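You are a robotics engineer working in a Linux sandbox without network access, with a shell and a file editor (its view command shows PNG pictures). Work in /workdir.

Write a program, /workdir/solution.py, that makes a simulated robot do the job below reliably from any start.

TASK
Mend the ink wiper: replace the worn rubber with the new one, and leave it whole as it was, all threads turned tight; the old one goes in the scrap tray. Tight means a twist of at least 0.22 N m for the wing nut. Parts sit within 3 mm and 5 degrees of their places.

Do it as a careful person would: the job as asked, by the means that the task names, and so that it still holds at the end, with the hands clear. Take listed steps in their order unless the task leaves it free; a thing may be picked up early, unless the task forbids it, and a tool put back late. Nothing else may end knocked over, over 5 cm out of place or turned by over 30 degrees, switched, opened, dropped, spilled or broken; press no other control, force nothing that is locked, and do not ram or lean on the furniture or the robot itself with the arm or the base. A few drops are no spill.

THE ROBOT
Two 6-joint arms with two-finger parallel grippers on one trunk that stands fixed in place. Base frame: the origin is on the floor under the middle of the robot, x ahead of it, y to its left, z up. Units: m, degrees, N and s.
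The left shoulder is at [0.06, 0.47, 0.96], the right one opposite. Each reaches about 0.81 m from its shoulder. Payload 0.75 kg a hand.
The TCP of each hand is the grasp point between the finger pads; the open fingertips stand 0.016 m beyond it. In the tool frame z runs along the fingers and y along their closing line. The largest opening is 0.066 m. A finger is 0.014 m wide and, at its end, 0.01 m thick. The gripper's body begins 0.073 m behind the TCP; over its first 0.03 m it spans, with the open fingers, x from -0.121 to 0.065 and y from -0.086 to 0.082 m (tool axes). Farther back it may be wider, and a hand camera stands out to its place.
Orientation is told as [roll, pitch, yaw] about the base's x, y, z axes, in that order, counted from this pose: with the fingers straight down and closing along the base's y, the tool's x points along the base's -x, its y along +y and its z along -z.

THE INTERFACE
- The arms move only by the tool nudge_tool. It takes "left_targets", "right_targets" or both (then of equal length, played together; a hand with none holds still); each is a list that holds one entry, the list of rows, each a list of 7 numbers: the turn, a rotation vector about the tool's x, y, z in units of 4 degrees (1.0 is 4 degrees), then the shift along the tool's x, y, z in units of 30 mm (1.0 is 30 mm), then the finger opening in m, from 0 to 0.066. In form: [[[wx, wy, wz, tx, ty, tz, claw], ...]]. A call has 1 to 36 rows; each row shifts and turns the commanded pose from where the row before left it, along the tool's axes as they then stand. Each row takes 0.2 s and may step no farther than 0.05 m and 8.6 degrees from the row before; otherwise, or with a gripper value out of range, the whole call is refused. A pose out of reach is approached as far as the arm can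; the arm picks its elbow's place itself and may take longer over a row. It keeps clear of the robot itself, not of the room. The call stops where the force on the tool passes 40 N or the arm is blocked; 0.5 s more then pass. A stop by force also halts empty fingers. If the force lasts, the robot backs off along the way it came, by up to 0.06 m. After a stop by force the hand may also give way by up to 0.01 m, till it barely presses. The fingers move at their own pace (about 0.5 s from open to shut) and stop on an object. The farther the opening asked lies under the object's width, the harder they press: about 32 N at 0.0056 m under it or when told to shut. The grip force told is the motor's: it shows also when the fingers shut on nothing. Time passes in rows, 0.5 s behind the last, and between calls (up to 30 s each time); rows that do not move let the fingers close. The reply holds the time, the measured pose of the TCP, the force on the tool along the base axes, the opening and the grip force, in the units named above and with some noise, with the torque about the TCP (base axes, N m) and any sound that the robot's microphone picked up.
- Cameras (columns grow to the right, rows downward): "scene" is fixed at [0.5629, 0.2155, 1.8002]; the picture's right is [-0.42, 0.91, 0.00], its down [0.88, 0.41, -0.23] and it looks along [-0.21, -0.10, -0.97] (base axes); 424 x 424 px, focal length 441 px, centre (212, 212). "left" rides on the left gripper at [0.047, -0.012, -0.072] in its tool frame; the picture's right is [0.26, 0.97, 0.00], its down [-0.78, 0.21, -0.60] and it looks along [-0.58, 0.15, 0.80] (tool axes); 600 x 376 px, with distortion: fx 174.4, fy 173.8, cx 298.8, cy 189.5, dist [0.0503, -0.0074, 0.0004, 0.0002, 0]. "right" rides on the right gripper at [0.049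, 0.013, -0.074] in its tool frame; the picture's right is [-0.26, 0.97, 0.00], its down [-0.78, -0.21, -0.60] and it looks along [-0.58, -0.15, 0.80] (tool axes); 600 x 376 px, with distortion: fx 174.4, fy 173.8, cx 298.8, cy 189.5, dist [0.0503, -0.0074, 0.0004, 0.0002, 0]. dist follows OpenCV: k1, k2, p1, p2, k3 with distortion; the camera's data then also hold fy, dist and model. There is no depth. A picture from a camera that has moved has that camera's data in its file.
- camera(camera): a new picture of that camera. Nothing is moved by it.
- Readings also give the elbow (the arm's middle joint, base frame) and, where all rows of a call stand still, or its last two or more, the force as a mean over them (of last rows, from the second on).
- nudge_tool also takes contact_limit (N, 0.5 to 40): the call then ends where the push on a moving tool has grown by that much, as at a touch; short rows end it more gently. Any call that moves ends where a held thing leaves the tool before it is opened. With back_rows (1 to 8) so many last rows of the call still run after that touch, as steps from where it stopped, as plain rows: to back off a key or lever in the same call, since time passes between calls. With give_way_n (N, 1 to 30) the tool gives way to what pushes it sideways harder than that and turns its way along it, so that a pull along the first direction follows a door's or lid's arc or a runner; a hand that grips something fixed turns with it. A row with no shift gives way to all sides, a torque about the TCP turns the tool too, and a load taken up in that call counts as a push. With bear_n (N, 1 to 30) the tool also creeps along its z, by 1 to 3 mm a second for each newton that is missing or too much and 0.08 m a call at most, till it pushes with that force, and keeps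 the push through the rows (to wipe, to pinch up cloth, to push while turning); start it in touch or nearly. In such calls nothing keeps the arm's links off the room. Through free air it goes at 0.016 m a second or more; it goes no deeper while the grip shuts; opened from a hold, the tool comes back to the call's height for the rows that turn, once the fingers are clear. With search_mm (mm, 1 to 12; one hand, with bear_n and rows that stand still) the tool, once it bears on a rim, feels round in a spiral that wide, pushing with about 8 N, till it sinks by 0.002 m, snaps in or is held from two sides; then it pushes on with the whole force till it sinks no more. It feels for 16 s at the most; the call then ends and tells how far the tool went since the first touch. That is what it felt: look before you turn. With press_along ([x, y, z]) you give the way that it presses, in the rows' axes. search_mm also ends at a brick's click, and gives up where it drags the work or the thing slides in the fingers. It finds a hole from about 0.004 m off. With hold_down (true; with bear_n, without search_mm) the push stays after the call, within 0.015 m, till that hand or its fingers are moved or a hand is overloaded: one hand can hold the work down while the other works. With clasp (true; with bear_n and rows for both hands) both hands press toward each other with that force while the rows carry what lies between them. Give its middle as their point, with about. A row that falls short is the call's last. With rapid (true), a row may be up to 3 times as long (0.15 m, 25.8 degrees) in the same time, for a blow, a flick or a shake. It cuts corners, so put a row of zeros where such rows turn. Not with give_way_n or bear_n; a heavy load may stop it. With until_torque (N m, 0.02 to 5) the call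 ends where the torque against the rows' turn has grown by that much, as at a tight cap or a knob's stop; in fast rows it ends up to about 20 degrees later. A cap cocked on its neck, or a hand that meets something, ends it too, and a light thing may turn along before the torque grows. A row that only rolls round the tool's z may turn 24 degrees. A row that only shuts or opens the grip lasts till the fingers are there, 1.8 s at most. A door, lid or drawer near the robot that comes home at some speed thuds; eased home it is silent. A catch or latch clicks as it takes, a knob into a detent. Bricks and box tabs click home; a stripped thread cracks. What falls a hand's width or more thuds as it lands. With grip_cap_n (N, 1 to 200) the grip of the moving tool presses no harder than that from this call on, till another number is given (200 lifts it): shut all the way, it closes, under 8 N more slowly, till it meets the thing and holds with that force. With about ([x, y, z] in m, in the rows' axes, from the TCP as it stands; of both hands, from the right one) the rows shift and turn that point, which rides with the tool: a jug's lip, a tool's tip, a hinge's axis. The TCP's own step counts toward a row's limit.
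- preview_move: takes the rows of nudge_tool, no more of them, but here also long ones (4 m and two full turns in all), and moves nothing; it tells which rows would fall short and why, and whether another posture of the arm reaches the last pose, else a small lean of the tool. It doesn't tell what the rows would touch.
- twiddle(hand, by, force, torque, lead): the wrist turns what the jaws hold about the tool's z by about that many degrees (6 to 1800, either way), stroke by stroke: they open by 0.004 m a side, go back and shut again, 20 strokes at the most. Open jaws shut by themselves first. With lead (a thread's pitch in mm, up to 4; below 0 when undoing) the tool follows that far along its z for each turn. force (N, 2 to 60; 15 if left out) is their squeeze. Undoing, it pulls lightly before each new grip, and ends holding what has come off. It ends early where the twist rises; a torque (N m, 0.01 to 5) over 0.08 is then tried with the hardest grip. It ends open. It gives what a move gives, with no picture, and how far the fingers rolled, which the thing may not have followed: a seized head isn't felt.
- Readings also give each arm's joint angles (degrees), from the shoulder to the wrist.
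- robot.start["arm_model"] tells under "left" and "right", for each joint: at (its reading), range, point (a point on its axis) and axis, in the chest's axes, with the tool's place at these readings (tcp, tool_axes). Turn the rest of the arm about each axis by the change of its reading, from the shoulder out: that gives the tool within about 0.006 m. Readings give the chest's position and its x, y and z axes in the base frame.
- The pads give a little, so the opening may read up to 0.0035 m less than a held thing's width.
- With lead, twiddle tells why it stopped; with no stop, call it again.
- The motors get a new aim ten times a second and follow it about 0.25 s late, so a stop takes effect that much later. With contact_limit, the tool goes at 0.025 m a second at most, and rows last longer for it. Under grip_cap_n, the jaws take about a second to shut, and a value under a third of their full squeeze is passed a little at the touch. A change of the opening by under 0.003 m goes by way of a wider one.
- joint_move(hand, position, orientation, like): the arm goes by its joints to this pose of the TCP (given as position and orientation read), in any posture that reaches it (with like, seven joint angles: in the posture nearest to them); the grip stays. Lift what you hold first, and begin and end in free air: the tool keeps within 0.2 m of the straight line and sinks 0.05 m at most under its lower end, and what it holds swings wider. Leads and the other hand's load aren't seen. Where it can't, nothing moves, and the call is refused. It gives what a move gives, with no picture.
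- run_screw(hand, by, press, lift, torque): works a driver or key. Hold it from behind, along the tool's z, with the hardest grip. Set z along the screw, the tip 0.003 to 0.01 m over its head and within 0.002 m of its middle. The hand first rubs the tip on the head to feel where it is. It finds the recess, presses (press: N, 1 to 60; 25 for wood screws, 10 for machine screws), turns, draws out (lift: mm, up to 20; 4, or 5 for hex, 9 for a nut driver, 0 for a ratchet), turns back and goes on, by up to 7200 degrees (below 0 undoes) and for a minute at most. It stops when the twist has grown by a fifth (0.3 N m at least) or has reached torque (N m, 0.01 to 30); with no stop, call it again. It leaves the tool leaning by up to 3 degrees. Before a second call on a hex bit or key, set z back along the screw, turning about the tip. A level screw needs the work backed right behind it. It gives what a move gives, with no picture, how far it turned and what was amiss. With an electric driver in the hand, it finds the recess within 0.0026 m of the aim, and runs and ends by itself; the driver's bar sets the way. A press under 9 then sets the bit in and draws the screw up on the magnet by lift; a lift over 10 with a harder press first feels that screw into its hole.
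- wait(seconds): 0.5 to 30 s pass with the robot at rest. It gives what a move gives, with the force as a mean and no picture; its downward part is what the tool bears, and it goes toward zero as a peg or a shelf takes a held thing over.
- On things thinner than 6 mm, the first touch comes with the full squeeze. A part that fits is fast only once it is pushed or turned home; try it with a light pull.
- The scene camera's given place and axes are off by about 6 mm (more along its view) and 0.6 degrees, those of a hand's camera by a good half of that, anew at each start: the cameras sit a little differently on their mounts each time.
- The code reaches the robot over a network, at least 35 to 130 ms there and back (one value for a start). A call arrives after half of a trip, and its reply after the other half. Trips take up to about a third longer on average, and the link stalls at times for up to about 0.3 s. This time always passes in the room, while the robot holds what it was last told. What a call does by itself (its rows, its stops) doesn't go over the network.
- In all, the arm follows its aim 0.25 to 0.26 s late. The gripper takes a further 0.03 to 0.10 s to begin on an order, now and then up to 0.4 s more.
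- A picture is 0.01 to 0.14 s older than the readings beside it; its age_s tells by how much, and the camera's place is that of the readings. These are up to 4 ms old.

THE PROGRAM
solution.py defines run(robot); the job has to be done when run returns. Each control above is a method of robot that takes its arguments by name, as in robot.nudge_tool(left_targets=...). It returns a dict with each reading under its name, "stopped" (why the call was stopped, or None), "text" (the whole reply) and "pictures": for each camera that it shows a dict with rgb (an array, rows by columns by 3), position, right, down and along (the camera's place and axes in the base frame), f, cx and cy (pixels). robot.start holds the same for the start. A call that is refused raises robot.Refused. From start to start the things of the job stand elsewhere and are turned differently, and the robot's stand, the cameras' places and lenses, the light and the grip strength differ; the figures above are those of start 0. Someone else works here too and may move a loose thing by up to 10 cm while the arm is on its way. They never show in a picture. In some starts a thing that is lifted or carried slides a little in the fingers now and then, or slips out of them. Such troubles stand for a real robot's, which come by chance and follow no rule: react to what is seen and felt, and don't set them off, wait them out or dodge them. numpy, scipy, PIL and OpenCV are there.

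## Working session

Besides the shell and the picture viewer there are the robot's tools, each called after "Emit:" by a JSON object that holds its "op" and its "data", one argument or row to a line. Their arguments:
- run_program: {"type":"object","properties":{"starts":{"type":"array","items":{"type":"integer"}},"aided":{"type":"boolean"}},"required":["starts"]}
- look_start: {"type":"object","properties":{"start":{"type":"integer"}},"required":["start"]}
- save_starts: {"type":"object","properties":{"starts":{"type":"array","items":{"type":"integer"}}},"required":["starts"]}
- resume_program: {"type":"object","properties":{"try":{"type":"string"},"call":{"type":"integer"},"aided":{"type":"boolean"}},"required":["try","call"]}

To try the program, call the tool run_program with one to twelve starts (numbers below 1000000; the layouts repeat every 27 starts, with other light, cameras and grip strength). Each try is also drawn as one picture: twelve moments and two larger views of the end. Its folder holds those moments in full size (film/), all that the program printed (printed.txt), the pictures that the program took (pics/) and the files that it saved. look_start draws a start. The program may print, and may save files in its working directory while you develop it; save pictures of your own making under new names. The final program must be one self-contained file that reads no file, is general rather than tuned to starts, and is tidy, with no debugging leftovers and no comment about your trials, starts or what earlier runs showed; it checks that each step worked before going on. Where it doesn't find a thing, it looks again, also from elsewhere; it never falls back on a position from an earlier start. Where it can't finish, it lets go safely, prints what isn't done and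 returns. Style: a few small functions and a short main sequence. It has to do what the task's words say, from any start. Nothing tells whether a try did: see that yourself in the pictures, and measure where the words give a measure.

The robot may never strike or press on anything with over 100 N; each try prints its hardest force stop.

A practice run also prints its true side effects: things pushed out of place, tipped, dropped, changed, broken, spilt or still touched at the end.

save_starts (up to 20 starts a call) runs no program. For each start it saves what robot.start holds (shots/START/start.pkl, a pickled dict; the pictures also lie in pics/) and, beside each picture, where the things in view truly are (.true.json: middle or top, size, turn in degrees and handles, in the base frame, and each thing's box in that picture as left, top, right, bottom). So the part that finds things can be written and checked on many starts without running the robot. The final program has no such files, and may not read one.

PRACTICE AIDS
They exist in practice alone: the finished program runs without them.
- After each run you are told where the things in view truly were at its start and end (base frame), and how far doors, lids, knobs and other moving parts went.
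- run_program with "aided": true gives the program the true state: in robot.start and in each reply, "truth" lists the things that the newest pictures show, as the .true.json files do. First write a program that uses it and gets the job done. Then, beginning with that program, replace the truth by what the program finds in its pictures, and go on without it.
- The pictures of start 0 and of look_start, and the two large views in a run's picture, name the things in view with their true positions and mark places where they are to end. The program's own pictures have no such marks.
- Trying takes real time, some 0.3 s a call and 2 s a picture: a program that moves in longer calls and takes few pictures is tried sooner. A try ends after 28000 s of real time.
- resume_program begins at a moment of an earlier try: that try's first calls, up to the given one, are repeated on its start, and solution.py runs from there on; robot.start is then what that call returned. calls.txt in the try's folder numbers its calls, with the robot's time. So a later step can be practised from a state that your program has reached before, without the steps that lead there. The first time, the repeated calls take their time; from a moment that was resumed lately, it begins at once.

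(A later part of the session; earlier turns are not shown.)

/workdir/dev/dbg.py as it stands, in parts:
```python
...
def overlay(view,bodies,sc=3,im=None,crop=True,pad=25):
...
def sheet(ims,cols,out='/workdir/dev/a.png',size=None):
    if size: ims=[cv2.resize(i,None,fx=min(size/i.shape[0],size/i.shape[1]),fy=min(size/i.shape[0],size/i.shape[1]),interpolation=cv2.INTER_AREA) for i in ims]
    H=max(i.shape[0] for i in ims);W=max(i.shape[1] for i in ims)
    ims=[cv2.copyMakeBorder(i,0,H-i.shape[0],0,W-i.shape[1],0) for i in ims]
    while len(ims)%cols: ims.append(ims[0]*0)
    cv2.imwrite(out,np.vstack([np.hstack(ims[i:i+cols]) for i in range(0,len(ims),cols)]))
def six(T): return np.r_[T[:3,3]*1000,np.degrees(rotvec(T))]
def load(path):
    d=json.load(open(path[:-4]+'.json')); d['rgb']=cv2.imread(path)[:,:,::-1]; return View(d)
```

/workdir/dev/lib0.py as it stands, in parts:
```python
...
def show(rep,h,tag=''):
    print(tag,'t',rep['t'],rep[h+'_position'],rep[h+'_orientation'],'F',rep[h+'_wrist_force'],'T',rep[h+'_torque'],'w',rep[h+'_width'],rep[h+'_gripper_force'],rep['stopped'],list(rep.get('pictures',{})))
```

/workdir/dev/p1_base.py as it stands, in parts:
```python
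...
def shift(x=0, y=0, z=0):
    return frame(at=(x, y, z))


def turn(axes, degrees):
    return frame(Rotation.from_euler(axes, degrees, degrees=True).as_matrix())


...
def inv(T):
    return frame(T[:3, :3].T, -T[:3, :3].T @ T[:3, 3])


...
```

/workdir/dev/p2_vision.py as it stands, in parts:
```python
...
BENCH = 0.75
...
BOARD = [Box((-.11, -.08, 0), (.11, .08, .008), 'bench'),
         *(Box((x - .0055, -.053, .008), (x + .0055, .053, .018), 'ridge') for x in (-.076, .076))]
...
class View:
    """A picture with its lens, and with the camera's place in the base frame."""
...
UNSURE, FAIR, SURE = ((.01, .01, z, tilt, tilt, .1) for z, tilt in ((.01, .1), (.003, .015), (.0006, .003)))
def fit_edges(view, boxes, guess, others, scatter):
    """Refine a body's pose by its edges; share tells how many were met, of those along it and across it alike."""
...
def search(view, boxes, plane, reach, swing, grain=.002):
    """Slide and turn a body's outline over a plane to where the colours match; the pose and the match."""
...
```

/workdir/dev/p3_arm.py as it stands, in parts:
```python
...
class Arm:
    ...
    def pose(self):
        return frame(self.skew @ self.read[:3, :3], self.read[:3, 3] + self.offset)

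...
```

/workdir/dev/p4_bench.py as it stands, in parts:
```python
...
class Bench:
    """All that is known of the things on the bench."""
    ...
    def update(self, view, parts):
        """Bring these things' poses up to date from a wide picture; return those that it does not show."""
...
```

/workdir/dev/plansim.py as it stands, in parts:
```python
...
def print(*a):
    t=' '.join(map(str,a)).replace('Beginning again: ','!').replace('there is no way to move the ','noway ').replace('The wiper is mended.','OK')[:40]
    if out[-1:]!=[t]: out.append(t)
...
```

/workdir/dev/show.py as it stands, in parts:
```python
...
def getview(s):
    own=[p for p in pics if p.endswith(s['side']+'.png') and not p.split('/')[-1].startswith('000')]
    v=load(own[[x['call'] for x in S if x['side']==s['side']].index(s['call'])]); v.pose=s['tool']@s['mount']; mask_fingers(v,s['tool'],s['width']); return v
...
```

```bash
cd /workdir/dev; cat p6_job.py p7_nuts.py
```

```text
# ---------------------------------------------------------------- looking at things and moving them


class Hands:
    """The two arms at the bench."""

    def __init__(self, robot):
        self.robot, self.bench = robot, Bench()
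        self.arms = [Arm(robot, side) for side in ('left', 'right')]

    @property
    def holder(self):
        return next((arm for arm in self.arms if arm.held), None)

    def retire(self, *but):
        """Take the empty hands out of the way."""
        for arm in self.arms:
            if not arm.held and (arm.adrift or (arm not in but and gap(arm.pose, arm.aside) > .05)):
                arm.stow()

    def survey(self, *sought):
        """Look over the whole bench; what is sought and does not show there is looked for with the hands' cameras."""
        bench = self.bench
        self.retire()
        view = View(self.robot.camera(camera='scene')['pictures']['scene'])
        loose = [part for part in bench.parts if not part.mounted and not self.holds(part)]
        missing = bench.update(view, [part for part in loose if part.boxes is not NUT or part in sought])
        missing = [part for part in missing if part in sought]
        for across, arm in product((.15, .38), self.arms):
            if missing and not self.holder:
                self.retire(arm)
                arm.go(arm.rolled(shift(.32, across * np.sign(arm.shoulder[1]), BENCH + .2) @ DOWN, 0), OPEN)
                missing = bench.update(arm.look(), missing)
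        for part in missing:
            if part.pose is None:
                raise Trouble(f'the {part.name} was not found')
        bench.chart(view)

    def holds(self, part):
        return any(arm.held is part for arm in self.arms)

    def overlook(self, arm, part):
        """Bring a hand to where its camera has a good view of a thing."""
        self.retire(arm)
        place = self.bench.place(part)
        pose = arm.rolled(shift(*place[:3, 3]) @ DOWN, 0) @ shift(x=.02)
        arm.travel(arm.toward(pose, BENCH + .11), OPEN)

    def use(self, arm):
        """Clear the way for an arm; before its first work, true up its camera and its readings at the wiper."""
        self.retire(arm)
        if not arm.anchored:
            self.overlook(arm, self.bench.wiper)
            arm.calibrate()
            known = self.bench.wiper.pose
            seen = self.bench.locate(arm.look(), self.bench.wiper, self.bench.bodies(self.bench.wiper))
            arm.anchor(seen, known if gap(seen, known) < .035 and angle(seen, known) < 12 else flat(seen, BENCH))
            arm.anchored = True

    def others(self, arm, part):
        """What may hide a part from a hand's camera."""
        others = self.bench.bodies(part, arm.held)
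        if arm.held and arm.held is not part:
            others.append((HELD_NUT if arm.held.boxes is NUT else self.bench.shape(arm.held), arm.pose @ arm.hold))
        return others

    def inspect(self, arm, part, leeway=UNSURE, view=None):
        """Find a thing, or the wiper if it is on it, with a hand's camera; wiper and tray also tell what is level."""
        view, part = view or arm.look(), self.bench.wiper if part.mounted else part
        part.pose = seen = self.bench.locate(view, part, self.others(arm, part), leeway)
        if part.seat is None and angle(seen, flat(seen, BENCH)) < 8:
            part.pose = flat(seen, BENCH)
            arm.anchor(seen, part.pose)
            view.pose = arm.pose @ arm.mount
        return view

    def regard(self, arm, view):
        """See how the held part lies in the fingers."""
        part, guess, others = arm.held, arm.pose @ arm.hold, self.others(arm, arm.held)
        if part.boxes is NUT:
            fit = fit_nut(view, guess, .004, 20, others)
        else:
            square = arm.pose @ inv(plain_grip(arm).pose)
            fits = (fit_edges(view, self.bench.shape(part), pose, others, (.006, .002, .003, .04, .1, .02))
                    for pose in (guess, square, guess @ shift(.008), guess @ shift(-.008)))
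            fit = max(fits, key=lambda f: f.share * f.count)
        if fit.share > .45:
            arm.hold = inv(arm.pose) @ fit.pose
        elif part.boxes is not NUT or arm.width < WINGS - .005:
            raise Trouble(f'the {part.name} does not sit in the fingers as it should')

    def close_on(self, arm, part, width):
        """Shut the fingers on a part and check by their opening that they have it."""
        hold = inv(arm.pose) @ self.bench.place(part)
        arm.grip(0)
        if not .8 * width - .003 < arm.width < width + .003:
            raise Trouble(f'the fingers did not close on the {part.name}')
        arm.held, arm.hold = part, hold

    def let_go(self, arm):
        """Open the fingers from what they hold, and rise from it."""
        part = arm.held
        part.pose = arm.pose @ arm.hold
        arm.grip(min(arm.width + SLACK + .002, OPEN))
        arm.creep(shift(z=.016) @ arm.pose, .004)
        arm.go(arm.toward(arm.pose, arm.pose[2, 3] + .045), pace=.02)

    def take(self, arm, part, grip):
        """Pick a part up in this grip; give up if it turns out to lie elsewhere than was planned for."""
        self.use(arm)
        planned = self.bench.place(part)
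        for height in (.06, .022):
            target = self.bench.place(part) @ grip.pose
            arm.travel(arm.toward(target, target[2, 3] + height), min(grip.width + SLACK, OPEN))
            self.inspect(arm, part)
            if gap(planned, self.bench.place(part)) > .012 or angle(planned, self.bench.place(part)) > 12:
                return
        target = self.bench.place(part) @ grip.pose
        arm.centre(target)
        if part.boxes is NUT:
            target = self.feel_ground(arm, part, grip)
        for side in (0, .004, -.004):
            if side:
                arm.creep(shift(z=.004) @ arm.pose)
                arm.centre(target @ shift(y=side))
            if not arm.alight(target @ shift(y=side)):
                break
        else:
            raise Trouble(f'the fingers met something over the {part.name}')
        self.close_on(arm, part, grip.width)
        arm.hold = shift(y=side) @ arm.hold
        self.lift(arm, STUD_TOP - part.seat[2, 3] + .006 if part.mounted else .01)

    def feel_ground(self, arm, nut, grip):
        """Touch the bench or board by a loose nut, so that a last look from there tells exactly where to grip."""
        board = self.bench.board.pose
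        beside = nut.pose[2, 3] if board is None else under(relief([(BOARD[:1], board)], .045), nut.pose[:3, 3])
        if arm.creep(shift(z=-.014) @ nut.pose @ grip.pose):
            tip = apply(arm.pose, (0, 0, TIP))[2]
            ground = min(nut.pose[2, 3], max(nut.pose[2, 3], beside), key=lambda height: abs(height - tip))
            if abs(ground - tip) > .008:
                raise Trouble('the fingers met something beside the wing nut')
            arm.offset[2] += ground - tip
        arm.creep(shift(z=.004) @ arm.pose)
        nut.pose = fit_nut(arm.look(), nut.pose, .005, 20, self.bench.bodies(nut)).pose
        return nut.pose @ grip.pose

    def lift(self, arm, height):
        """Draw the held part straight up, then look at how it lies in the fingers."""
        part = arm.held
        part.mounted, part.pose = False, self.bench.place(part)
        arm.creep(shift(z=height) @ arm.pose)
        self.regard(arm, arm.look())

    def lay(self, arm, goal):
        """Set the held part down at a pose, by touch."""
        part, target = arm.held, goal @ present_grip(arm).pose
        arm.travel(arm.toward(target, target[2, 3] + .012))
        touched = arm.creep(shift(z=-.012) @ arm.aim(goal))
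        if touched and apply(arm.pose @ arm.hold, footprint(part.boxes))[:, 2].min() > goal[2, 3] + .012:
            raise Trouble(f'the {part.name} met something on its way down')
        self.let_go(arm)
        part.pose = flat(part.pose, goal[2, 3])
        self.inspect(arm, part)

    def scrap(self, arm):
        """Lay the worn rubber in the tray, after a look at that from beside it, and see how it lies."""
        bench, part = self.bench, arm.held
        goal = next_leg(bench, self.arms, part).goal
        beside = (arm.toward(goal @ shift(y=y) @ inv(arm.hold), CRUISE + .02) for y in (-.09, .09))
        arm.travel(min(beside, key=lambda pose: gap(pose, arm.pose) - 2 * abs((inv(goal) @ pose)[1, 3])))
        self.regard(arm, self.inspect(arm, bench.tray, FAIR))
        leg = next_leg(bench, self.arms, part)
        target = leg.goal @ inv(arm.hold)
        if leg.last:
            arm.travel(arm.toward(target, max(target[2, 3] + .03, BENCH + .06)))
            arm.creep(arm.aim(leg.goal), .004)
            self.let_go(arm)
            part.pose = flat(part.pose, BENCH + .004)
            self.inspect(arm, part)

    def hover(self, arm, goal, leeway=SURE):
        """Bring the held part to a pose over the wiper, look at both from there, and centre it."""
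        wiper = self.bench.wiper
        target = wiper.pose @ goal @ inv(arm.hold)
        if leeway is not SURE:
            arm.travel(arm.toward(target, target[2, 3]))
        elif not near(arm.pose, target, .015, 3):
            arm.go(shift(z=.006) @ target, pace=.012)
        elif arm.creep(arm.aim(wiper.pose @ goal), .004):
            return
        self.regard(arm, self.inspect(arm, wiper, leeway))
        if leeway is SURE:
            arm.centre(arm.aim(wiper.pose @ goal))

    def seat(self, arm):
        """Slip the held strip over the studs and down to its seat; as it hides the wiper, look first from beside it."""
        part, wiper = arm.held, self.bench.wiper
        for _ in range(2):
            self.hover(arm, shift(0, -.045, STUD_TOP + .02), FAIR)
        self.hover(arm, shift(z=STUD_TOP + .008))
        for x, y in np.array([(0, 0), (0, 0), (1, 0), (-1, 0), (0, 1), (0, -1), (2, 0), (-2, 0)]) / 1000:
            self.hover(arm, shift(x, y, STUD_TOP + .003))
            if self.slip_on(arm, wiper.pose @ shift(x, y) @ part.seat):
                self.let_go(arm)
                return self.check_seat(arm, part)
        raise Trouble(f'the {part.name} does not go over the studs')

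    def slip_on(self, arm, seat):
        """Lower the held strip to its seat, and tell whether it got there; ease it off the handle's shoulder if need be."""
        for forward in (0, .0015, .003):
            if forward:
                arm.creep(arm.aim(flat(seat, height + .003) @ shift(y=-forward)))
            arm.creep(arm.aim(seat @ shift(0, -forward, -.003)), .002)
            height = (arm.pose @ arm.hold)[2, 3]
            if not seat[2, 3] + .004 < height < BENCH + STUD_TOP - .006:
                break
        return height < seat[2, 3] + .004

    def check_seat(self, arm, part):
        """See whether a loose strip near the wiper lies on its seat."""
        bench = self.bench
        view = self.inspect(arm, part)
        part.mounted = near(part.pose, bench.wiper.pose @ part.seat, .012, 8)
        if part.mounted:
            seen = inv(arm.pose) @ part.pose
            self.inspect(arm, bench.wiper, view=view)
            part.pose = arm.pose @ seen
            part.mounted = near(part.pose, bench.place(part), .003, 5)

    def examine(self, part):
        """Look closely at a part with the nearer hand."""
        arm = min(self.arms, key=lambda a: np.linalg.norm(a.shoulder - self.bench.place(part)[:3, 3]))
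        self.use(arm)
        self.overlook(arm, part)
        if part.mounted or part.seat is None or part.boxes is NUT:
            self.inspect(arm, part)
        else:
            self.check_seat(arm, part)

    def shift_wiper(self, cost):
        """Carry the wiper to where this cost of its pose is low, if it does not lie well enough."""
        wiper = self.bench.wiper
        for _ in range(4):
            if not wiper_leg(self.bench, self.arms, cost):
                return
            self.examine(wiper)
            if leg := wiper_leg(self.bench, self.arms, cost):
                self.take(leg.arm, wiper, leg.grip)
            if self.holds(wiper):
                way = np.array([blend(wiper.pose, leg.goal, k / 8) for k in range(1, 8)])
                if len(self.bench.rests(wiper, way, 0)) == len(way):
                    leg.arm.go(shift(z=.012) @ leg.goal @ inv(leg.arm.hold), pace=.012)
                self.lay(leg.arm, leg.goal)


def near(A, B, distance, degrees):
    return gap(A, B) < distance and angle(A, B) < degrees
# ---------------------------------------------------------------- the wing nuts


class Threads(Hands):
    """The hands' work on the wing nuts."""

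    def size_up(self, arm, nut, doubt):
        """See how a nut on its stud points and how high it stands; within the doubt, the counted height holds."""
        view, bench = self.inspect(arm, nut), self.bench
        fit = fit_nut(view, bench.place(nut), 0, 90, bench.bodies(nut), free=(2, 5))
        if fit.share < .3:
            nut.pose, nut.mounted = flat(fit.pose, BENCH), False
            raise Trouble('a wing nut is not on its stud')
        seat = inv(bench.wiper.pose) @ fit.pose
        height = np.clip(nut.seat[2, 3], seat[2, 3] - doubt, seat[2, 3] + doubt)
        nut.seat = flat(seat, max(height, SEATED))

    def over_nut(self, arm, nut, sense, across=0):
        """The tool's pose on a nut's wings that leaves the most roll in this sense; +1 undoes."""
        poses = [self.bench.place(nut) @ turn('z', across) @ grip.pose for grip, in NUT_GRIPS[:2]]
        return min((p for p in poses if abs(arm.roll_for(p)) < ROLL - 3), key=lambda p: sense * arm.roll_for(p))

    def approach(self, nut, sense, across=0):
        """Bring the open fingers of the better arm to just over a nut on its stud."""
        self.examine(nut)
        arm = min(self.arms, key=lambda a: nut_effort(a, self.bench.place(nut)))
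        if np.isinf(nut_effort(arm, self.bench.place(nut))):
            raise NoWay('a wing nut is out of reach')
        self.use(arm)
        target = arm.rolled(self.over_nut(arm, nut, sense), 0)
        for height in (.045, .024):
            arm.travel(arm.toward(target, target[2, 3] + height), AROUND, target[2, 3] + height)
            self.size_up(arm, nut, .002)
            target = self.over_nut(arm, nut, sense, across)
        arm.centre(target)
        return arm

    def stroke(self, arm, nut, sense, look, **options):
        """Grip a nut by its wing tips and give it up to half a turn; tell whether the torque limit ended that."""
        arm.face(self.over_nut(arm, nut, sense), AROUND)
        if look:
            self.size_up(arm, nut, .001)
        if arm.alight(self.over_nut(arm, nut, sense), .0008):
            raise Trouble('the fingers met something over a wing nut')
        self.close_on(arm, nut, WINGS)
        return self.wind(arm, nut, np.clip(arm.roll + 180 * sense, -160, 160), **options)

    def wind(self, arm, nut, end, **options):
        """Roll the held nut on its thread, pressing the wiper down, and keep count of its height."""
        start = arm.roll
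        arm.press(10 if nut.seat[2, 3] < FREE - .002 else 5)
        stopped = arm.spin(end, 0, **options)
        nut.seat = shift(z=PITCH * (arm.roll - start) / 360) @ nut.seat @ turn('z', arm.roll - start)
        arm.hold = inv(arm.pose) @ self.bench.place(nut)
        return stopped

    def comes_off(self, arm, nut):
        """Try whether the held nut lifts off its stud; if the wiper comes along, set it down again."""
        arm.press(0)
        arm.creep(shift(z=.008) @ arm.pose)
        nut.mounted = False
        self.inspect(arm, self.bench.wiper)
        nut.pose = arm.pose @ arm.hold
        nut.mounted = (inv(self.bench.wiper.pose) @ nut.pose)[2, 3] < FREE + .004
        if nut.mounted:
            arm.creep(shift(z=-.008) @ arm.pose)
        return not nut.mounted

    def unscrew(self, nut):
        """Turn a nut till it comes off in the fingers."""
        arm = self.approach(nut, 1)
        for count in range(30):
            self.stroke(arm, nut, 1, count % 3 == 1 or nut.seat[2, 3] > FREE - .0012)
            if (nut.seat[2, 3] > FREE - .0003 or count > 15) and self.comes_off(arm, nut):
                return self.lift(arm, .006)
            arm.grip(AROUND)
        raise Trouble('a wing nut does not come off')

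    def perch(self, arm, stud):
        """Set the held nut on its stud; tell whether it comes to rest as high as it should if it is held right."""
        wiper = self.bench.wiper
        self.hover(arm, shift(z=.035) @ stud, FAIR)
        self.hover(arm, shift(z=.012) @ stud)
        for _ in range(4):
            self.hover(arm, shift(z=.004) @ stud)
            arm.creep(arm.aim(wiper.pose @ stud @ shift(z=-.005)), .002)
            self.regard(arm, self.inspect(arm, wiper))
            miss = np.abs((inv(wiper.pose @ stud) @ arm.pose @ arm.hold)[:3, 3])
            if miss[2] > .0035 or miss[:2].max() < .001:
                break
        return miss[2] < .0035

    def start_nut(self, arm):
        """Give the held nut a first long turn on its stud and pull at it; unless it holds, lay it down for a new grip."""
        nut, wiper = arm.held, self.bench.wiper
        stud = shift(nut.seat[0, 3], 0, FREE)
        tools = (inv(wiper.pose) @ arm.rolled(wiper.pose @ stud @ inv(arm.hold), roll) for roll in (150, 110, 70))
        tool = next(t for t in tools if t[0, 0] * np.sign(stud[0, 3]) > -.8)  # its camera sees the wiper's end
        stud = stud @ turn('z', heading(tool @ arm.hold))
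        if self.perch(arm, stud):
            nut.seat, nut.mounted = stud, True
            self.wind(arm, nut, -160, pace=12)
            if not self.comes_off(arm, nut):
                return self.let_go(arm)
        arm.creep(shift(z=.008) @ arm.pose)
        nut.pose = arm.pose @ arm.hold
        self.lay(arm, next_leg(self.bench, self.arms, nut, True).goal)

    def run_down(self, nut):
        """Turn a nut down its stud till it meets the bar."""
        arm = self.approach(nut, -1)
        for count in range(24):
            late = nut.seat[2, 3] < SEATED + .0017
            stopped = self.stroke(arm, nut, -1, count % 2 == 0, pace=7 if late else 22, until_torque=.12)
            arm.grip(AROUND)
            if stopped and nut.seat[2, 3] < SEATED + .002:
                return arm.creep(shift(z=.016) @ arm.pose, .004)
            if count > 5 and nut.seat[2, 3] > FREE - .0016:
                break
        raise Trouble('a wing nut does not run down its thread')

    def tighten(self, nut):
        """Grip a nut across its wings, lean on its hub, and turn till the wrist's give shows ample torque."""
        nut.seat = flat(nut.seat, SEATED)
        arm = self.approach(nut, -1, 90)
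        target = self.over_nut(arm, nut, -1, 90)
        arm.grip(.01)
        arm.creep(target, .002)
        self.close_on(arm, nut, .005)
        arm.press(17)
        for _ in range(30):
            arm.send([arm.command - np.radians([0, 0, 0, 0, 0, 2])])
            if arm.roll - np.degrees(arm.command[5]) > 2.4:
                break
        else:
            raise Trouble('a wing nut does not get tight')
        arm.spin(np.degrees(arm.command[5]) - 8, 0, pace=3)
        self.let_go(arm)
        nut.tight = True
```

```bash
cd /workdir/dev; cat p8_main.py z_log.py z_chaos.py mkdev.sh mk.sh; cat an52.py; df -h /workdir | tail -1
```

```text
# ---------------------------------------------------------------- the repair


class Job(Threads):
    """The steps of the repair; each may be begun again after a mishap."""

    def bring(self, part, done, park=False):
        """Move a part toward its end, or with park out of the way, leg by leg till it is seen to be done."""
        for _ in range(8):
            if not self.holds(part):
                self.examine(part)
                if done():
                    return
                leg = next_leg(self.bench, self.arms, part, park)
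                self.take(leg.arm, part, leg.grip)
            if self.holds(part):
                leg = next_leg(self.bench, self.arms, part, park)
                if not leg.last:
                    self.lay(leg.arm, leg.goal)
                else:
                    (self.scrap if part is self.bench.worn else self.start_nut if part.boxes is NUT else self.seat)(leg.arm)
                if not self.holds(part) and done():
                    return
        raise Trouble(f'the {part.name} does not get to its place')

    def put_by(self, part):
        if part.boxes is NUT and part.mounted:
            self.unscrew(part)
        self.bring(part, lambda: self.bench.apart(part, .02 if part is self.bench.new else .004), park=True)

    def throw_out(self, part):
        self.bring(part, self.bench.scrapped)

    def remove(self, part):
        """Throw a part out; while other parts are in the way of that, put it by."""
        try:
            self.throw_out(part)
        except NoWay:
            self.put_by(part)

    def fit(self, part):
        self.bring(part, lambda: part.mounted)

    def fasten(self, nut):
        if nut.mounted and nut.seat[2, 3] > SEATED + .002:
            self.unscrew(nut)
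        if not nut.mounted:
            self.fit(nut)
        self.run_down(nut)
        self.tighten(nut)

    def make_room(self, part, rank):
        """Lay aside another loose part: of those near this one or near the middle of the bench, the one of this rank."""
        bench, places = self.bench, (self.bench.place(part), shift(self.bench.edge + .07, 0, BENCH))
        loose = [p for p in (bench.new, bench.bar, *bench.nuts) if not p.mounted and p is not part]
        if loose:
            other = sorted(loose, key=lambda p: min(gap(p.pose, place) for place in places))[rank % len(loose)]
            old = other.pose
            self.bring(other, lambda: gap(other.pose, old) > .05, park=True)

    def free_hands(self):
        """After a mishap, open the fingers unless they still carry something, and raise them."""
        for arm in self.arms:
            if arm.held and not arm.held.mounted:
                arm.held.pose = flat(arm.pose @ arm.hold, BENCH)
            if not arm.held or arm.held.mounted or arm.width < .015:
                arm.grip(arm.opening or min(max(arm.width + SLACK, .02), OPEN))
            if arm.pose[2, 3] < CRUISE - .01:
                arm.creep(shift(z=.024) @ arm.pose, .004)
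                arm.go(arm.toward(arm.pose, max(CRUISE, arm.pose[2, 3])), pace=.015)

    def set_down(self):
        """Lay down what a hand still carries."""
        if arm := self.holder:
            part = arm.held
            self.lay(arm, part.pose if part.seat is None else next_leg(self.bench, self.arms, part, True).goal)

    def lower(self):
        """As a last resort, let what a hand still carries down where it is."""
        if arm := self.holder:
            arm.creep(shift(z=BENCH + TIP - arm.pose[2, 3]) @ arm.pose)
            self.let_go(arm)

    def persist(self, step, part, cost=None):
        """Do a step on a part after a fresh look and with the wiper at hand; after a mishap, begin it again."""
        blocked = 0
        for attempt in range(10):
            try:
                if attempt:
                    self.free_hands()
                    if attempt % 2 == 0 or not self.holds(part):
                        self.set_down()
                self.survey(self.bench.wiper, part)
                if blocked and not self.holder:
                    self.make_room(part, blocked - 1)
                if cost and not self.holder:
                    self.shift_wiper(cost)
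                step(part)
                for arm in self.arms:
                    arm.snags.clear()
                return
            except (Trouble, self.robot.Refused) as trouble:
                print('Beginning again:', trouble)
                blocked = blocked + 1 if isinstance(trouble, NoWay) else 0
                for arm in self.arms:
                    arm.snags.append(arm.pose)
        raise Trouble(f'the work on the {part.name} keeps failing')

    def withdraw(self):
        """Let go of everything and take the hands away."""
        for action in (self.free_hands, self.set_down, self.lower, self.free_hands, self.retire):
            try:
                action()
            except (Trouble, self.robot.Refused) as trouble:
                print('While withdrawing:', trouble)


def run(robot):
    job = Job(robot)
    bench, arms = job.bench, job.arms
    steps = [*((job.put_by, nut) for nut in bench.nuts), (job.put_by, bench.bar), (job.remove, bench.worn),
             (job.fit, bench.new), (job.fit, bench.bar), *((job.fasten, nut) for nut in bench.nuts),
             (job.throw_out, bench.worn)]
    try:
        job.survey(bench.wiper, bench.tray, bench.new)
        home = bench.wiper.pose
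        if not bench.apart(bench.new, .02):
            job.persist(job.put_by, bench.new)
        while steps:
            parts = list(dict.fromkeys(part for _, part in steps[:-1]))
            job.persist(*steps[0], parts and (lambda poses: station_cost(bench, arms, parts, poses)))
            steps.pop(0)
        job.persist(job.examine, bench.wiper, lambda poses: np.array([200 * gap(p, home) + angle(p, home) / 4 for p in poses]))
        print('The wiper is mended.')
    except (Trouble, robot.Refused) as trouble:
        print(f'Stopped: {trouble}. Not done:', ', '.join(f'{step.__name__} {part.name}' for step, part in steps))
    job.withdraw()
# ---- development logging (not part of the final program)
import pickle, functools, time as _time, traceback
np.set_printoptions(suppress=True,linewidth=220,precision=1)
LOG=open('log.txt','w'); DEPTH=[0]; J=[None]; SHOTS=[]; SENDS=[]; CALLS=[0]; TRUTH={}; LAST=[None]; CLOCK=[0]
def six(T): return np.r_[T[:3,3]*1000,np.degrees(rotvec(T))].round(1)
def log(*a): LOG.write(f'{CLOCK[0]:4.0f} c{CALLS[0]:<4d}'+' '*DEPTH[0]+' '.join(map(str,a))+'\n'); LOG.flush()
def nm(x): return x.side if isinstance(x,Arm) else x.name+('' if x.boxes is not NUT else str(int(x.seat[0,3]>0))) if isinstance(x,Part) else f'g{x.cost:.1f}' if isinstance(x,Grip) else str(x) if isinstance(x,(int,float,bool)) else getattr(x,'__name__','')
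def tpose(t):
    dy={'wiper handle':None,'worn rubber':.0115,'new rubber':.0115}.get(t['name'],0)
    return shift(*t['centre'])@turn('z',t['yaw'])@shift(y=dy or 0)
def trs(*names): return ' '.join(f"{t['name'].split()[0]}{(np.array(t['centre'])*1000).round(1)}y{t.get('yaw')}t{t.get('tilt')}" for n in names for t in TRUTH.get(n,[]))
class Spy:
    def __init__(s,r): s.r=r; s.start=SAVED['start'] if RESUME else r.start; s.Refused=r.Refused
    def __getattr__(s,k):
        f=getattr(s.r,k)
        def g(**kw):
            CALLS[0]+=1; rep=f(**kw); LAST[0]=rep; CLOCK[0]=rep.get('t',CLOCK[0])
            if rep.get('truth'):
                for n in {t['name'] for t in rep['truth']}: TRUTH[n]=[t for t in rep['truth'] if t['name']==n]
            if rep.get('stopped'): log('STOP',rep['stopped'][:110])
            for l in rep.get('text','').split('\n'):
                if 'sound' in l or 'heard' in l: log('SOUND',l[:100])
            return rep
        return g
def traced(cls,name,after=None,before=True):
    f=getattr(cls,name)
    @functools.wraps(f)
    def g(self,*a,**k):
        if before: log(name,*[nm(x) for x in a]); DEPTH[0]+=1
        try: r=f(self,*a,**k)
        except Trouble as e:
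            if not getattr(e,'told',0): log('TROUBLE',e); e.told=1
            raise
        finally: DEPTH[0]-=before
        if after: log(name,'->',after(self,r,*a))
        return r
    setattr(cls,name,g)
for n in 'survey take lay scrap seat examine unscrew start_nut run_down tighten approach free_hands'.split(): traced(Job,n)
_persist=Job.persist
def persist(self,step,part,cost=None):
    J[0]=self; STEP[0]+=1
    if RESUME and STEP[0]<SAVED['step']: return
    if RESUME and STEP[0]==SAVED['step']:
        for p,d in zip(self.bench.parts,SAVED['parts']): p.__dict__.update(d)
        for a,d in zip(self.arms,SAVED['arms']): a.__dict__.update(d)
        self.bench.edge=SAVED['edge']; CALLS[0]=SAVED['call']
    pickle.dump(dict(step=STEP[0],call=CALLS[0],edge=self.bench.edge,first=FIRST,start={k:v for k,v in self.robot.start.items() if k!='truth'},parts=[{k:getattr(p,k) for k in('pose','seat','mounted','tight')} for p in self.bench.parts],arms=[{k:getattr(a,k) for k in('skew','offset','bias','mount','adrift','anchored','calibrated','command','opening','q','read','width')} for a in self.arms]),open(f'state{CALLS[0]}.pkl','wb'))
    log('=====',step.__name__,nm(part)); return _persist(self,step,part,cost)
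Job.persist=persist
STEP=[0]; FIRST=[]; SAVED=pickle.load(open(RESUME,'rb')) if RESUME else None
_survey=Job.survey
def survey(self,*s):
    if RESUME and not STEP[0]:
        for p,q in zip(self.bench.parts,SAVED['first']): p.pose=q
    else: _survey(self,*s)
    if not FIRST: FIRST.extend(p.pose for p in self.bench.parts)
Job.survey=survey
def plain(x): return [plain(y) for y in x] if isinstance(x,(list,tuple)) else {k:plain(v) for k,v in x.items()} if isinstance(x,dict) else x
FIT=[None]
_fe,_fn=fit_edges,fit_nut
def fit_edges(*a,**k): f=_fe(*a,**k); FIT.append(f); return f
def fit_nut(*a,**k): f=_fn(*a,**k); FIT.append(f); return f
def best():
    fs=[f for f in FIT if f]; FIT.clear()
    if not fs: return ''
    f=max(fs,key=lambda f:f.share*f.count); return f's{f.share:.2f} n{f.count:.0f} k{len(fs)}'+('' if f.doubt is None else f' d{(f.doubt[:3]*1000).round(2).tolist()}')
_locate=Bench.locate
def locate(self,view,part,others,*a):
    FIT.clear(); SHOTS[-1]['fits'].append(('locate',part.name,self.shape(part),part.pose,others,view.pose))
    try: p=_locate(self,view,part,others,*a)
    except Trouble: log('locate failed',nm(part),best()); raise
    SHOTS[-1]['found'].append((self.shape(part),p,view.pose)); log('locate',nm(part),six(inv(part.pose)@p),best(),*([six(p)[[0,1,2,5]],trs(part.name)] if part is not self.wiper else [])); return p
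Bench.locate=locate
_regard=Job.regard
def regard(self,arm,view):
    FIT.clear(); h=arm.hold; SHOTS[-1]['fits'].append(('regard',arm.held.name,self.bench.shape(arm.held),arm.pose@h,self.others(arm,arm.held),view.pose))
    try: _regard(self,arm,view)
    finally:
        SHOTS[-1]['found'].append((self.bench.shape(arm.held),arm.pose@arm.hold,view.pose))
        log('regard',six(inv(h)@arm.hold),best(),'rel',six(inv(self.bench.wiper.pose)@arm.pose@arm.hold),'true',rel(arm.held))
Job.regard=regard
def rel(part):
    if 'wiper handle' not in TRUTH or part.name not in TRUTH: return ''
    w=TRUTH['wiper handle'][0]; W=shift(*w['centre'][:2],BENCH)@turn('z',w['yaw'])@shift(y=-.02375)
    return ' '.join(f"{six(inv(W)@tpose(t))[[0,1,2,5]]}t{t['tilt']}" for t in TRUTH[part.name])
traced(Job,'size_up',lambda s,r,arm,nut,d: f'{six(nut.seat)[[2,5]]} fit z {(FIT[-1].pose[2,3]-BENCH)*1000:.1f} s{FIT[-1].share:.2f} true {rel(nut)}',False)
traced(Job,'wind',lambda s,r,arm,nut,*a: f'{r} roll {arm.roll:.0f} z {nut.seat[2,3]*1000:.1f} w{arm.width*1000:.1f} T{arm.reply[arm.side+"_torque"][2]} F{arm.reply[arm.side+"_wrist_force"]}',False)
traced(Job,'close_on',lambda s,r,arm,*a: f'w{arm.width*1000:.1f}',False) if 0 else None
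traced(Job,'comes_off',lambda s,r,arm,nut: f'{r} {six(inv(s.bench.wiper.pose)@nut.pose)} true {rel(nut)}',False)
traced(Job,'check_seat',lambda s,r,arm,p: f'{p.mounted} {six(inv(s.bench.wiper.pose)@p.pose)} true {rel(p)}',False)
traced(Job,'let_go',lambda s,r,arm: '',False)
_let=Job.let_go
def let_go(self,arm):
    log('release lead',round(arm.roll-np.degrees(arm.command[5]),2),'T',arm.reply[arm.side+'_torque'][2],'F',arm.reply[arm.side+'_wrist_force'],'w',arm.width); _let.__wrapped__(self,arm)
Job.let_go=let_go
_close=Job.close_on
def close_on(self,arm,part,width):
    try: _close(self,arm,part,width)
    finally:
        if not (part.boxes is NUT and part.mounted and width>.01 and arm.held): log('closed',f'w{arm.width*1000:.1f}',six(inv(self.bench.place(part))@arm.pose)[:3])
Job.close_on=close_on
_creep=Arm.creep
def creep(self,target,pace=.003):
    z=self.pose[2,3]; r=_creep(self,target,pace); log('creep',f'{(z-BENCH)*1000:.1f}>{(self.pose[2,3]-BENCH)*1000:.1f} of {(target[2,3]-BENCH)*1000:.1f}','TOUCH' if r else '',(self.miss(target)*(1000,1000,57)).round(1),f'tilt{np.degrees(np.arccos(min(1,self.pose[:3,2]@target[:3,2]))):.1f} b{np.degrees(self.bias[1:3]).round(2).tolist()}'); return r
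Arm.creep=creep
_look=Arm.look
def look(self):
    v=_look(self); SHOTS.append(dict(call=CALLS[0],side=self.side,tool=self.pose,mount=self.mount,width=self.width,fits=[],found=[],truth=LAST[0].get('truth'))); return v
Arm.look=look
traced(Arm,'calibrate',lambda s,r: f'{s.calibrated}',False)
_wl=wiper_leg
def wiper_leg(bench,arms,cost):
    r=_wl(bench,arms,cost)
    if r: log('wiper_leg',nm(r.arm),nm(r.grip),six(inv(bench.wiper.pose)@r.goal))
    return r
_nl=next_leg
def next_leg(bench,arms,part,park=False,*a):
    if a: log('tight spots')
    r=_nl(bench,arms,part,park,*a); log('leg',nm(r.arm),nm(r.grip),six(r.goal)[[0,1,2,5]],r.last); return r
_upd=Bench.update
def update(self,view,parts):
    old=[p.pose for p in parts]; m=_upd(self,view,parts)
    for p,o in zip(parts,old):
        if p.pose is not o: log('update',nm(p),six(p.pose)[[0,1,2,5]],trs(p.name))
    if m: log('missing',*map(nm,m))
    return m
Bench.update=update
_send=Arm.send
def send(self,commands,opening=None,**o):
    r=_send(self,commands,opening,**o); import sys
    SENDS.append(dict(call=CALLS[0],t=CLOCK[0],by=sys._getframe(1).f_code.co_name,side=self.side,command=self.command,q=self.q,J=self.forward(self.q)[1],F=self.reply[self.side+'_wrist_force'],T=self.reply[self.side+'_torque'],load=self.load,sag=self.sag(self.q),bias=self.bias.copy(),z=self.pose[2,3],held=self.held.name if self.held else ''))
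    if DETAIL and self.pose[2,3]<BENCH+.065 and J[0]:
        import sys; w=TRUTH['wiper handle'][0]
        log('  .',sys._getframe(1).f_code.co_name,((self.pose[:3,3]-(0,0,BENCH))*1000).round(1),'lean',(self.pose[:2,2]*57.3).round(1),f'r{self.roll:.0f} w{self.width*1000:.0f} lead',np.degrees(self.command-self.q).round(2).tolist(),'F',self.reply[self.side+'_wrist_force'],'W',(np.array(w['centre'])*1000).round(1),w['yaw'],w['tilt'])
    return r
Arm.send=send
_run=run
def run(robot):
    t=_time.time()
    try: _run(Spy(robot))
    except KeyboardInterrupt: pass
    except Exception: log(traceback.format_exc()[-900:]); print('crashed')
    log('END real',round(_time.time()-t)); pickle.dump(plain(SHOTS),open('shots.pkl','wb')); pickle.dump(SENDS,open('sends.pkl','wb'))
# ---- practice only: let strips fall on purpose, to try the recovery
RNG=[None]; DROPS={}
_go=Arm.go
def go(self,target,opening=None,pace=.03):
    p=self.held
    if RNG[0] is None: RNG[0]=np.random.default_rng(int(abs(self.read[0,3])*1e6))
    if p and p.seat is not None and p.boxes is not NUT and J[0] and DROPS.get(p.name,0)<{'worn rubber':3,'new rubber':2,'clamp bar':1}[p.name]:
        b=J[0].bench; A,B=self.pose,target
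        for part in RNG[0].permutation(np.linspace(.1,1,10)):
            P=blend(A,B,part); H=P@self.hold; pts=apply(H,footprint(p.boxes))
            over=np.mean(under(relief([(b.shape(b.wiper),b.wiper.pose),(TRAY[1:],b.tray.pose)],0),pts)>BENCH+.005)
            if H[2,3]>BENCH+.045 and over>.08 and pts[:,0].mean()>b.edge+.02 and RNG[0].random()<.12:
                DROPS[p.name]=DROPS.get(p.name,0)+1
                _go(self,P,None,pace); log('CHAOS drop',p.name,six(inv(b.wiper.pose)@self.pose@self.hold))
                hold=self.hold; self.grip(min(self.width+.006,OPEN)); self.grip(0); self.held,self.hold=p,hold; self.adrift=True
                raise Trouble('dropped on purpose')
    _go(self,target,opening,pace)
Arm.go=go
#!/bin/bash
# usage: mkdev.sh [resume state file or -] [detail 0/1] [extra files]
cd /workdir/dev; r=${1:--}; [ "$r" = - ] && echo "RESUME=None" > z_cfg.py || echo "RESUME='/workdir/runs/$r'" > z_cfg.py; echo "DETAIL=${2:-0}" >> z_cfg.py
./mk.sh p1_base.py p2_vision.py p2b_fingers.py p2c_nut.py p3_arm.py p4_bench.py p5_plan.py p6_job.py p7_nuts.py p8_main.py z_cfg.py z_log.py "${@:3}"; python lint.py
#!/bin/bash
cd /workdir/dev; out=../solution.py; : > $out
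for f in "$@"; do cat $f >> $out; printf '\n\n' >> $out; done
python -m py_compile $out
exec(open('/workdir/dev/dbg.py').read())
import sys
items=[]
for d in sorted(glob.glob('/workdir/shots/*'),key=lambda p:int(p.split('/')[-1])):
    t=json.load(open(glob.glob(d+'/pics/*scene.true.json')[0])); t=t if isinstance(t,list) else t.get('things',t)
    items.append((d.split('/')[-1],load(glob.glob(d+'/pics/*scene.png')[0]),t))
for run in sorted(glob.glob('/workdir/runs/02[89]_*')):
    n=int(run.split('start')[1]); f=sorted(glob.glob(run+'/pics/*scene.png'),key=lambda p:int(p.split('/')[-1].split('_')[0]))[1]
    items.append((str(n),load(f),items[n%27][2]))
pickle.dump([(n,v.__dict__,t) for n,v,t in items],open('scenes.pkl','wb'))
print(items[0][2][:2])
/dev/vda        252G  3.3G   78G   5% /
```

```bash
cd /workdir/dev; cat dbg.py | head -40; cat > an53.py <<'E'
exec(open('/workdir/dev/dbg.py').read())
items=pickle.load(open('scenes.pkl','rb'))
print([t['name'] for t in items[0][2]])
for n,v,t in items[:27]:
    d={x['name']:x for x in t}
    b=[x for x in t if 'board' in x['name'] or 'spare' in x['name']]
    nr=d['new rubber']
    if b:
        B=shift(*b[0]['centre'])@turn('z',b[0]['yaw']); N=shift(*nr['centre'])@turn('z',nr['yaw'])
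        print(n,six(inv(B)@N)[[0,1,2,5]], b[0].get('size'))
    else: print(n,'no board',[x['name'] for x in t])
E
python an53.py
```

```text
import pickle,sys,glob,json
for f in ('p1_base.py','p2_vision.py','p2b_fingers.py','p2c_nut.py','p3_arm.py','p4_bench.py','p5_plan.py'): exec(open('/workdir/dev/'+f).read())
np.set_printoptions(suppress=True,linewidth=200,precision=2)
def toolpose(rep,h): return shift(*rep[h+'_position'])@turn('xyz',rep[h+'_orientation'])@DOWN
def overlay(view,bodies,sc=3,im=None,crop=True,pad=25):
    if im is None: im=cv2.resize(np.clip(view.rgb[:,:,::-1],0,255).astype(np.uint8),None,fx=sc,fy=sc,interpolation=cv2.INTER_CUBIC)
    al=[]
    for k,(boxes,pose) in enumerate(bodies):
        P,n,ch,alone=expected_edges(view,boxes,pose,[b for j,b in enumerate(bodies) if j!=k])
        P=P[:,:3]
        if not len(P): continue
        uv=view.pixels(apply(pose,P)); off,met=snap(view,uv,n,ch,2); al.append(uv)
        for q,m,o in zip(uv,met,off):
            cv2.circle(im,tuple(np.round(((q+.5)*sc-.5)*16).astype(int)),20,(255,0,0) if m and abs(o)<1 else (0,0,255) if m else (255,0,255),-1,cv2.LINE_AA,4)
    if crop and al:
        al=np.vstack(al); lo=np.maximum(al.min(0)-pad,0)*sc; hi=(al.max(0)+pad)*sc
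        im=im[int(lo[1]):int(hi[1]),int(lo[0]):int(hi[0])]
    return im
def sheet(ims,cols,out='/workdir/dev/a.png',size=None):
    if size: ims=[cv2.resize(i,None,fx=min(size/i.shape[0],size/i.shape[1]),fy=min(size/i.shape[0],size/i.shape[1]),interpolation=cv2.INTER_AREA) for i in ims]
    H=max(i.shape[0] for i in ims);W=max(i.shape[1] for i in ims)
    ims=[cv2.copyMakeBorder(i,0,H-i.shape[0],0,W-i.shape[1],0) for i in ims]
    while len(ims)%cols: ims.append(ims[0]*0)
    cv2.imwrite(out,np.vstack([np.hstack(ims[i:i+cols]) for i in range(0,len(ims),cols)]))
def six(T): return np.r_[T[:3,3]*1000,np.degrees(rotvec(T))]
def load(path):
    d=json.load(open(path[:-4]+'.json')); d['rgb']=cv2.imread(path)[:,:,::-1]; return View(d)
['wiper handle', 'new rubber', 'clamp bar', 'wing nut', 'wing nut', 'worn rubber', 'tray', 'scrap tray', 'spares board']
0 [-61.81  -5.24  12.   -63.  ] [0.22, 0.16, 0.018]
1 [ 29.39 -38.37  10.   -19.  ] [0.22, 0.16, 0.018]
2 [116.64  92.98   2.   -92.  ] [0.22, 0.16, 0.018]
3 [  3.13  12.78  13.   -32.  ] [0.22, 0.16, 0.018]
4 [78.85 35.12 13.   56.  ] [0.22, 0.16, 0.018]
5 [ 236.93  -30.64   -5.   -164.  ] [0.22, 0.16, 0.018]
6 [  41.27   69.99    3.   -144.  ] [0.22, 0.16, 0.018]
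7 [ 51.57 -25.02  11.   129.  ] [0.22, 0.16, 0.018]
8 [-75.35  33.7   13.   174.  ] [0.22, 0.16, 0.018]
9 [  53.02   37.28    9.   -107.  ] [0.22, 0.16, 0.018]
10 [ -0.44 -69.42   9.   161.  ] [0.22, 0.16, 0.018]
11 [ 24.25  -2.2    3.   -75.  ] [0.22, 0.16, 0.018]
12 [ 105.05  -74.6     5.   -176.  ] [0.22, 0.16, 0.018]
13 [-30.84  64.3    3.    85.  ] [0.22, 0.16, 0.018]
14 no board ['wiper handle', 'new rubber', 'clamp bar', 'wing nut', 'wing nut', 'worn rubber', 'tray', 'scrap tray', 'rubber band', 'cord offcut', 'jar lid', 'rubber band', 'rubber band', 'rubber band', 'rubber band', 'pigment jar']
15 [  1.78  46.24   9.   -27.  ] [0.22, 0.16, 0.018]
16 [  35.77  -36.92   10.   -169.  ] [0.22, 0.16, 0.018]
17 [-91.86 -15.69  10.   -56.  ] [0.22, 0.16, 0.018]
18 [ 38.15 -28.17  10.   -21.  ] [0.22, 0.16, 0.018]
19 [ -46.14   16.58   10.   -120.  ] [0.22, 0.16, 0.018]
20 [ 41.55 -31.83  11.     5.  ] [0.22, 0.16, 0.018]
21 [-21.07  -7.49   9.   -34.  ] [0.22, 0.16, 0.018]
22 [   2.14   70.99    6.   -170.  ] [0.22, 0.16, 0.018]
23 [26.61 25.55 10.   15.  ] [0.22, 0.16, 0.018]
24 [  -8.02   29.94    9.   -135.  ] [0.22, 0.16, 0.018]
25 [  60.34  -31.88   12.   -124.  ] [0.22, 0.16, 0.018]
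26 [ 74.52  25.6   13.   -20.  ] [0.22, 0.16, 0.018]
```

```bash
cd /workdir/dev; cat > an54.py <<'E'
exec(open('/workdir/dev/dbg.py').read())
items=pickle.load(open('scenes.pkl','rb'))
for n,vd,t in items:
    v=View.__new__(View); v.__dict__.update(vd)
    b=Bench(); b.update(v,[b.wiper,b.tray,b.new])
    tb=[x for x in t if 'board' in x['name']]
    B=shift(*tb[0]['centre'][:2],BENCH)@turn('z',tb[0]['yaw']) if tb else None
    out=[]
    for plane,reach in ((shift(.45,0,BENCH),(.24,.5)),(shift(*b.new.pose[:2,3],BENCH),.13)):
        p,m=search(v,BOARD,plane,reach,92,.004); p2,m2=search(v,BOARD,p,.008,4)
        e=six(inv(B)@p2)[[0,1,5]] if tb else np.zeros(3); e[2]=(e[2]+90)%180-90
        out.append(f'{m:.2f} {m2:.2f} {e.round(0)}')
    print(n,*out,'' if tb else 'NOBOARD')
E
time python an54.py
```

```text
0 0.41 0.47 [4. 1. 1.] 0.47 0.52 [5. 2. 1.] 
1 0.31 0.31 [ -0. -13.   3.] 0.28 0.27 [  1. -13.   3.] 
2 0.41 0.47 [16. -0.  1.] 0.49 0.47 [16. -0.  1.] Traceback (most recent call last):
  File "/workdir/dev/an54.py", line 9, in <module>
    for plane,reach in ((shift(.45,0,BENCH),(.24,.5)),(shift(*b.new.pose[:2,3],BENCH),.13)):
                                                              ~~~~~~~~~~^^^^^^
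TypeError: 'NoneType' object is not subscriptable

real	0m5.250s
user	0m5.314s
sys	0m0.128s
```

```bash
cd /workdir/dev; sed -i "s/b=Bench(); b.update(v,\[b.wiper,b.tray,b.new\])/b=Bench(); b.new.pose=shift(*[x for x in t if x['name']=='new rubber'][0]['centre'])/" an54.py; time python an54.py
```

```text
0 0.41 0.47 [4. 1. 1.] 0.42 0.48 [4. 2. 1.] 
1 0.31 0.31 [ -0. -13.   3.] 0.31 0.29 [  0. -12.   3.] 
2 0.41 0.47 [16. -0.  1.] 0.51 0.45 [17. -1.  1.] 
3 0.47 0.47 [-17. -18.   1.] 0.47 0.50 [-17. -18.   1.] 
4 0.47 0.57 [  8. -17.   0.] 0.53 0.57 [  8. -16.   0.] 
5 0.36 0.38 [-4. -9.  1.] 0.07 0.14 [150.  -7.   1.] 
6 0.06 -0.04 [769.  19.  73.] 0.04 0.01 [ 4. -6.  1.] 
7 0.45 0.44 [ 3. -0.  3.] 0.42 0.40 [ 4. -1.  3.] 
8 0.00 0.00 [-257.  352.   85.] -0.22 -0.25 [-178.   61.  -11.] 
9 0.61 0.60 [-22. -10.  -1.] 0.53 0.60 [-21.  -9.  -1.] 
10 0.08 0.07 [ 767. -216.  -14.] 0.06 0.10 [  5. -21.   2.] 
11 0.68 0.72 [ -4. -11.   0.] 0.72 0.68 [ -2. -11.   0.] 
12 0.47 0.32 [13.  5.  1.] 0.33 0.31 [13.  5.  1.] 
13 0.71 0.72 [  7. -14.   1.] 0.69 0.74 [  6. -14.   1.] 
14 0.47 0.46 [0. 0. 0.] 0.36 0.45 [0. 0. 0.] NOBOARD
15 0.37 0.38 [-151.  -12.   -2.] 0.26 0.29 [  0. -16.  -2.] 
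16 0.46 0.49 [ -5. -19.   1.] 0.46 0.52 [ -5. -20.   1.] 
17 0.13 0.14 [-134.   -2.   -4.] 0.11 0.14 [-135.   -2.   -4.] 
18 0.43 0.52 [-7.  5.  0.] 0.43 0.52 [-7.  5.  0.] 
19 0.35 0.34 [ -8. -24.  -2.] 0.31 0.37 [ -9. -23.  -2.] 
20 0.15 -0.05 [725. 226.  12.] -0.28 -0.29 [-84. -92.  20.] 
21 0.43 0.52 [-16.  -7.  -1.] 0.49 0.58 [-15.  -8.  -1.] 
22 0.72 0.71 [  3. -17.   2.] 0.49 0.54 [ 2. -8.  2.] 
23 0.55 0.57 [-15.  -3.   1.] 0.61 0.52 [-14.  -3.   1.] 
24 0.01 -0.01 [686. 364. -75.] -0.30 -0.32 [ 13. -10.   1.] 
25 0.30 0.29 [-13.  -9.   1.] 0.24 0.29 [-13.  -9.   1.] 
26 0.64 0.64 [ -4. -12.   1.] 0.61 0.61 [ -3. -12.   1.] 
32 0.43 0.56 [-19. -16.   1.] 0.14 0.15 [134. -14.   1.] 
33 0.66 0.85 [-12.  -8.   1.] 0.63 0.79 [-12.  -7.   1.] 
34 0.49 0.52 [  1. -11.   3.] 0.49 0.57 [  1. -15.  -1.] 
38 0.76 0.80 [ -4. -15.   0.] 0.75 0.82 [ -4. -15.   0.] 
39 0.63 0.57 [ -2. -16.   1.] 0.49 0.57 [ -2. -16.   1.] 
40 0.28 0.66 [ 5. -6.  1.] 0.58 0.68 [ 6. -6.  1.] 
46 0.30 0.38 [-2. -7.  2.] 0.36 0.43 [-2. -2. -2.] 
49 0.61 0.66 [-5. -2.  2.] 0.63 0.61 [-6.  1. -2.] 
55 0.37 0.40 [ 12. -15.  -1.] 0.33 0.44 [ 10. -10.   3.] 
57 0.34 0.34 [-142.  -17.    1.] 0.28 0.48 [  8. -16.   1.] 
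58 0.42 0.41 [18. -2.  0.] 0.44 0.47 [17. -3.  0.] 
64 0.62 0.56 [  6. -24.   2.] 0.50 0.50 [  7. -20.  -2.] 
68 0.53 0.76 [0. 0. 0.] 0.64 0.78 [0. 0. 0.] NOBOARD
70 0.42 0.48 [5. 1. 1.] 0.45 0.48 [5. 2. 1.] 
71 0.41 0.49 [  7. -18.   0.] 0.48 0.51 [  7. -17.   0.] 
74 0.34 0.63 [-10.   5.   0.] 0.30 0.45 [-10.   9.   0.] 
75 0.31 0.35 [-4.  9.  3.] 0.37 0.37 [-4. 13.  3.] 
77 0.51 0.47 [ 16. -15.   1.] 0.49 0.54 [ 14. -17.   1.] 
78 0.55 0.62 [-19. -19.   1.] 0.64 0.61 [-18. -18.   1.] 
79 0.05 0.04 [751. 176.  41.] 0.03 0.03 [ 16. -17.   1.] 
real	0m22.720s
user	0m22.650s
sys	0m0.256s
```

```bash
cd /workdir/dev; cat show.py | head -30; cat > an55.py <<'E'
exec(open('/workdir/dev/dbg.py').read())
import show
ims=[]
for run in sorted(glob.glob('/workdir/runs/02[89]_*')):
    shots=pickle.load(open(run+'/shots.pkl','rb'))
    c=[s for s in shots if any(f[0]=='locate' and f[1]=='new rubber' for f in s['fits'])]
    if not c: continue
    s=c[0]; show.run=run
    v=show.getview(s)
    N=[f for f in s['fits'] if f[1]=='new rubber'][0][3]
    tb=[x for x in s['truth'] if 'board' in x['name']]
    B=shift(*tb[0]['centre'][:2],BENCH)@turn('z',tb[0]['yaw']) if tb else None
    p,m=search(v,BOARD,shift(*N[:2,3],BENCH),.13,92,.004); p2,m2=search(v,BOARD,p,.008,4)
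    e=six(inv(B)@p2)[[0,1,5]] if tb else np.zeros(3); e[2]=(e[2]+90)%180-90
    f=fit_edges(v,BOARD,p2,[],FAIR)
    print(run[-12:],f'{m:.2f} {m2:.2f} {e.round(0)} fit {f.share:.2f} {f.count}',round((s['tool'][2,3]-BENCH)*1000),'' if tb else 'NOB')
    ims.append(overlay(v,[(BOARD,p2)],1,crop=False))
sheet(ims[:12],3)
E

```

```text
exec(open('/workdir/dev/dbg.py').read())
run=sys.argv[1]; S=pickle.load(open(f'/workdir/runs/{run}/shots.pkl','rb')); ims=[]
pics=sorted(glob.glob(f'/workdir/runs/{run}/pics/*_*.png'),key=lambda p:int(p.split('/')[-1].split('_')[0]))
def B(bs): return [Box(*b) for b in bs]
def getview(s):
    own=[p for p in pics if p.endswith(s['side']+'.png') and not p.split('/')[-1].startswith('000')]
    v=load(own[[x['call'] for x in S if x['side']==s['side']].index(s['call'])]); v.pose=s['tool']@s['mount']; mask_fingers(v,s['tool'],s['width']); return v
if __name__=='__main__' and len(sys.argv)>2:
  for c in map(int,sys.argv[2:]):
    s=[x for x in S if x['call']==c][0]; v=getview(s); im=cv2.resize(np.clip(v.rgb[:,:,::-1],0,255).astype(np.uint8),None,fx=2,fy=2,interpolation=cv2.INTER_CUBIC)
    for k,(kind,name,boxes,guess,others,vp) in enumerate(s['fits']):
        v.pose=vp; pose=s['found'][k][1] if k<len(s['found']) else guess; boxes=B(boxes); others=[(B(b),p) for b,p in others]
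        if name=='wing nut':
            o=nut_outline(v,pose,np.zeros(2),im.shape[:2],2); cv2.drawContours(im,cv2.findContours(o,1,1)[0],-1,(0,255,0),1); continue
        P,n,ch,al=expected_edges(v,boxes,pose,others)
        P=P[:,:3]
        if not len(P): continue
        uv=v.pixels(apply(pose,P)); off,met=snap(v,uv,n,ch,2)
        for q,m,o in zip(uv,met,off): cv2.circle(im,tuple(np.round(((q+.5)*2-.5)*16).astype(int)),20,(255,0,0) if m and abs(o)<1 else (0,0,255) if m else (255,0,255),-1,cv2.LINE_AA,4)
    im=im[100:,200:1000].copy(); cv2.putText(im,str(c),(5,25),0,.8,(0,255,255),2); ims.append(im)
  sheet(ims,2 if len(ims)>1 else 1)
```

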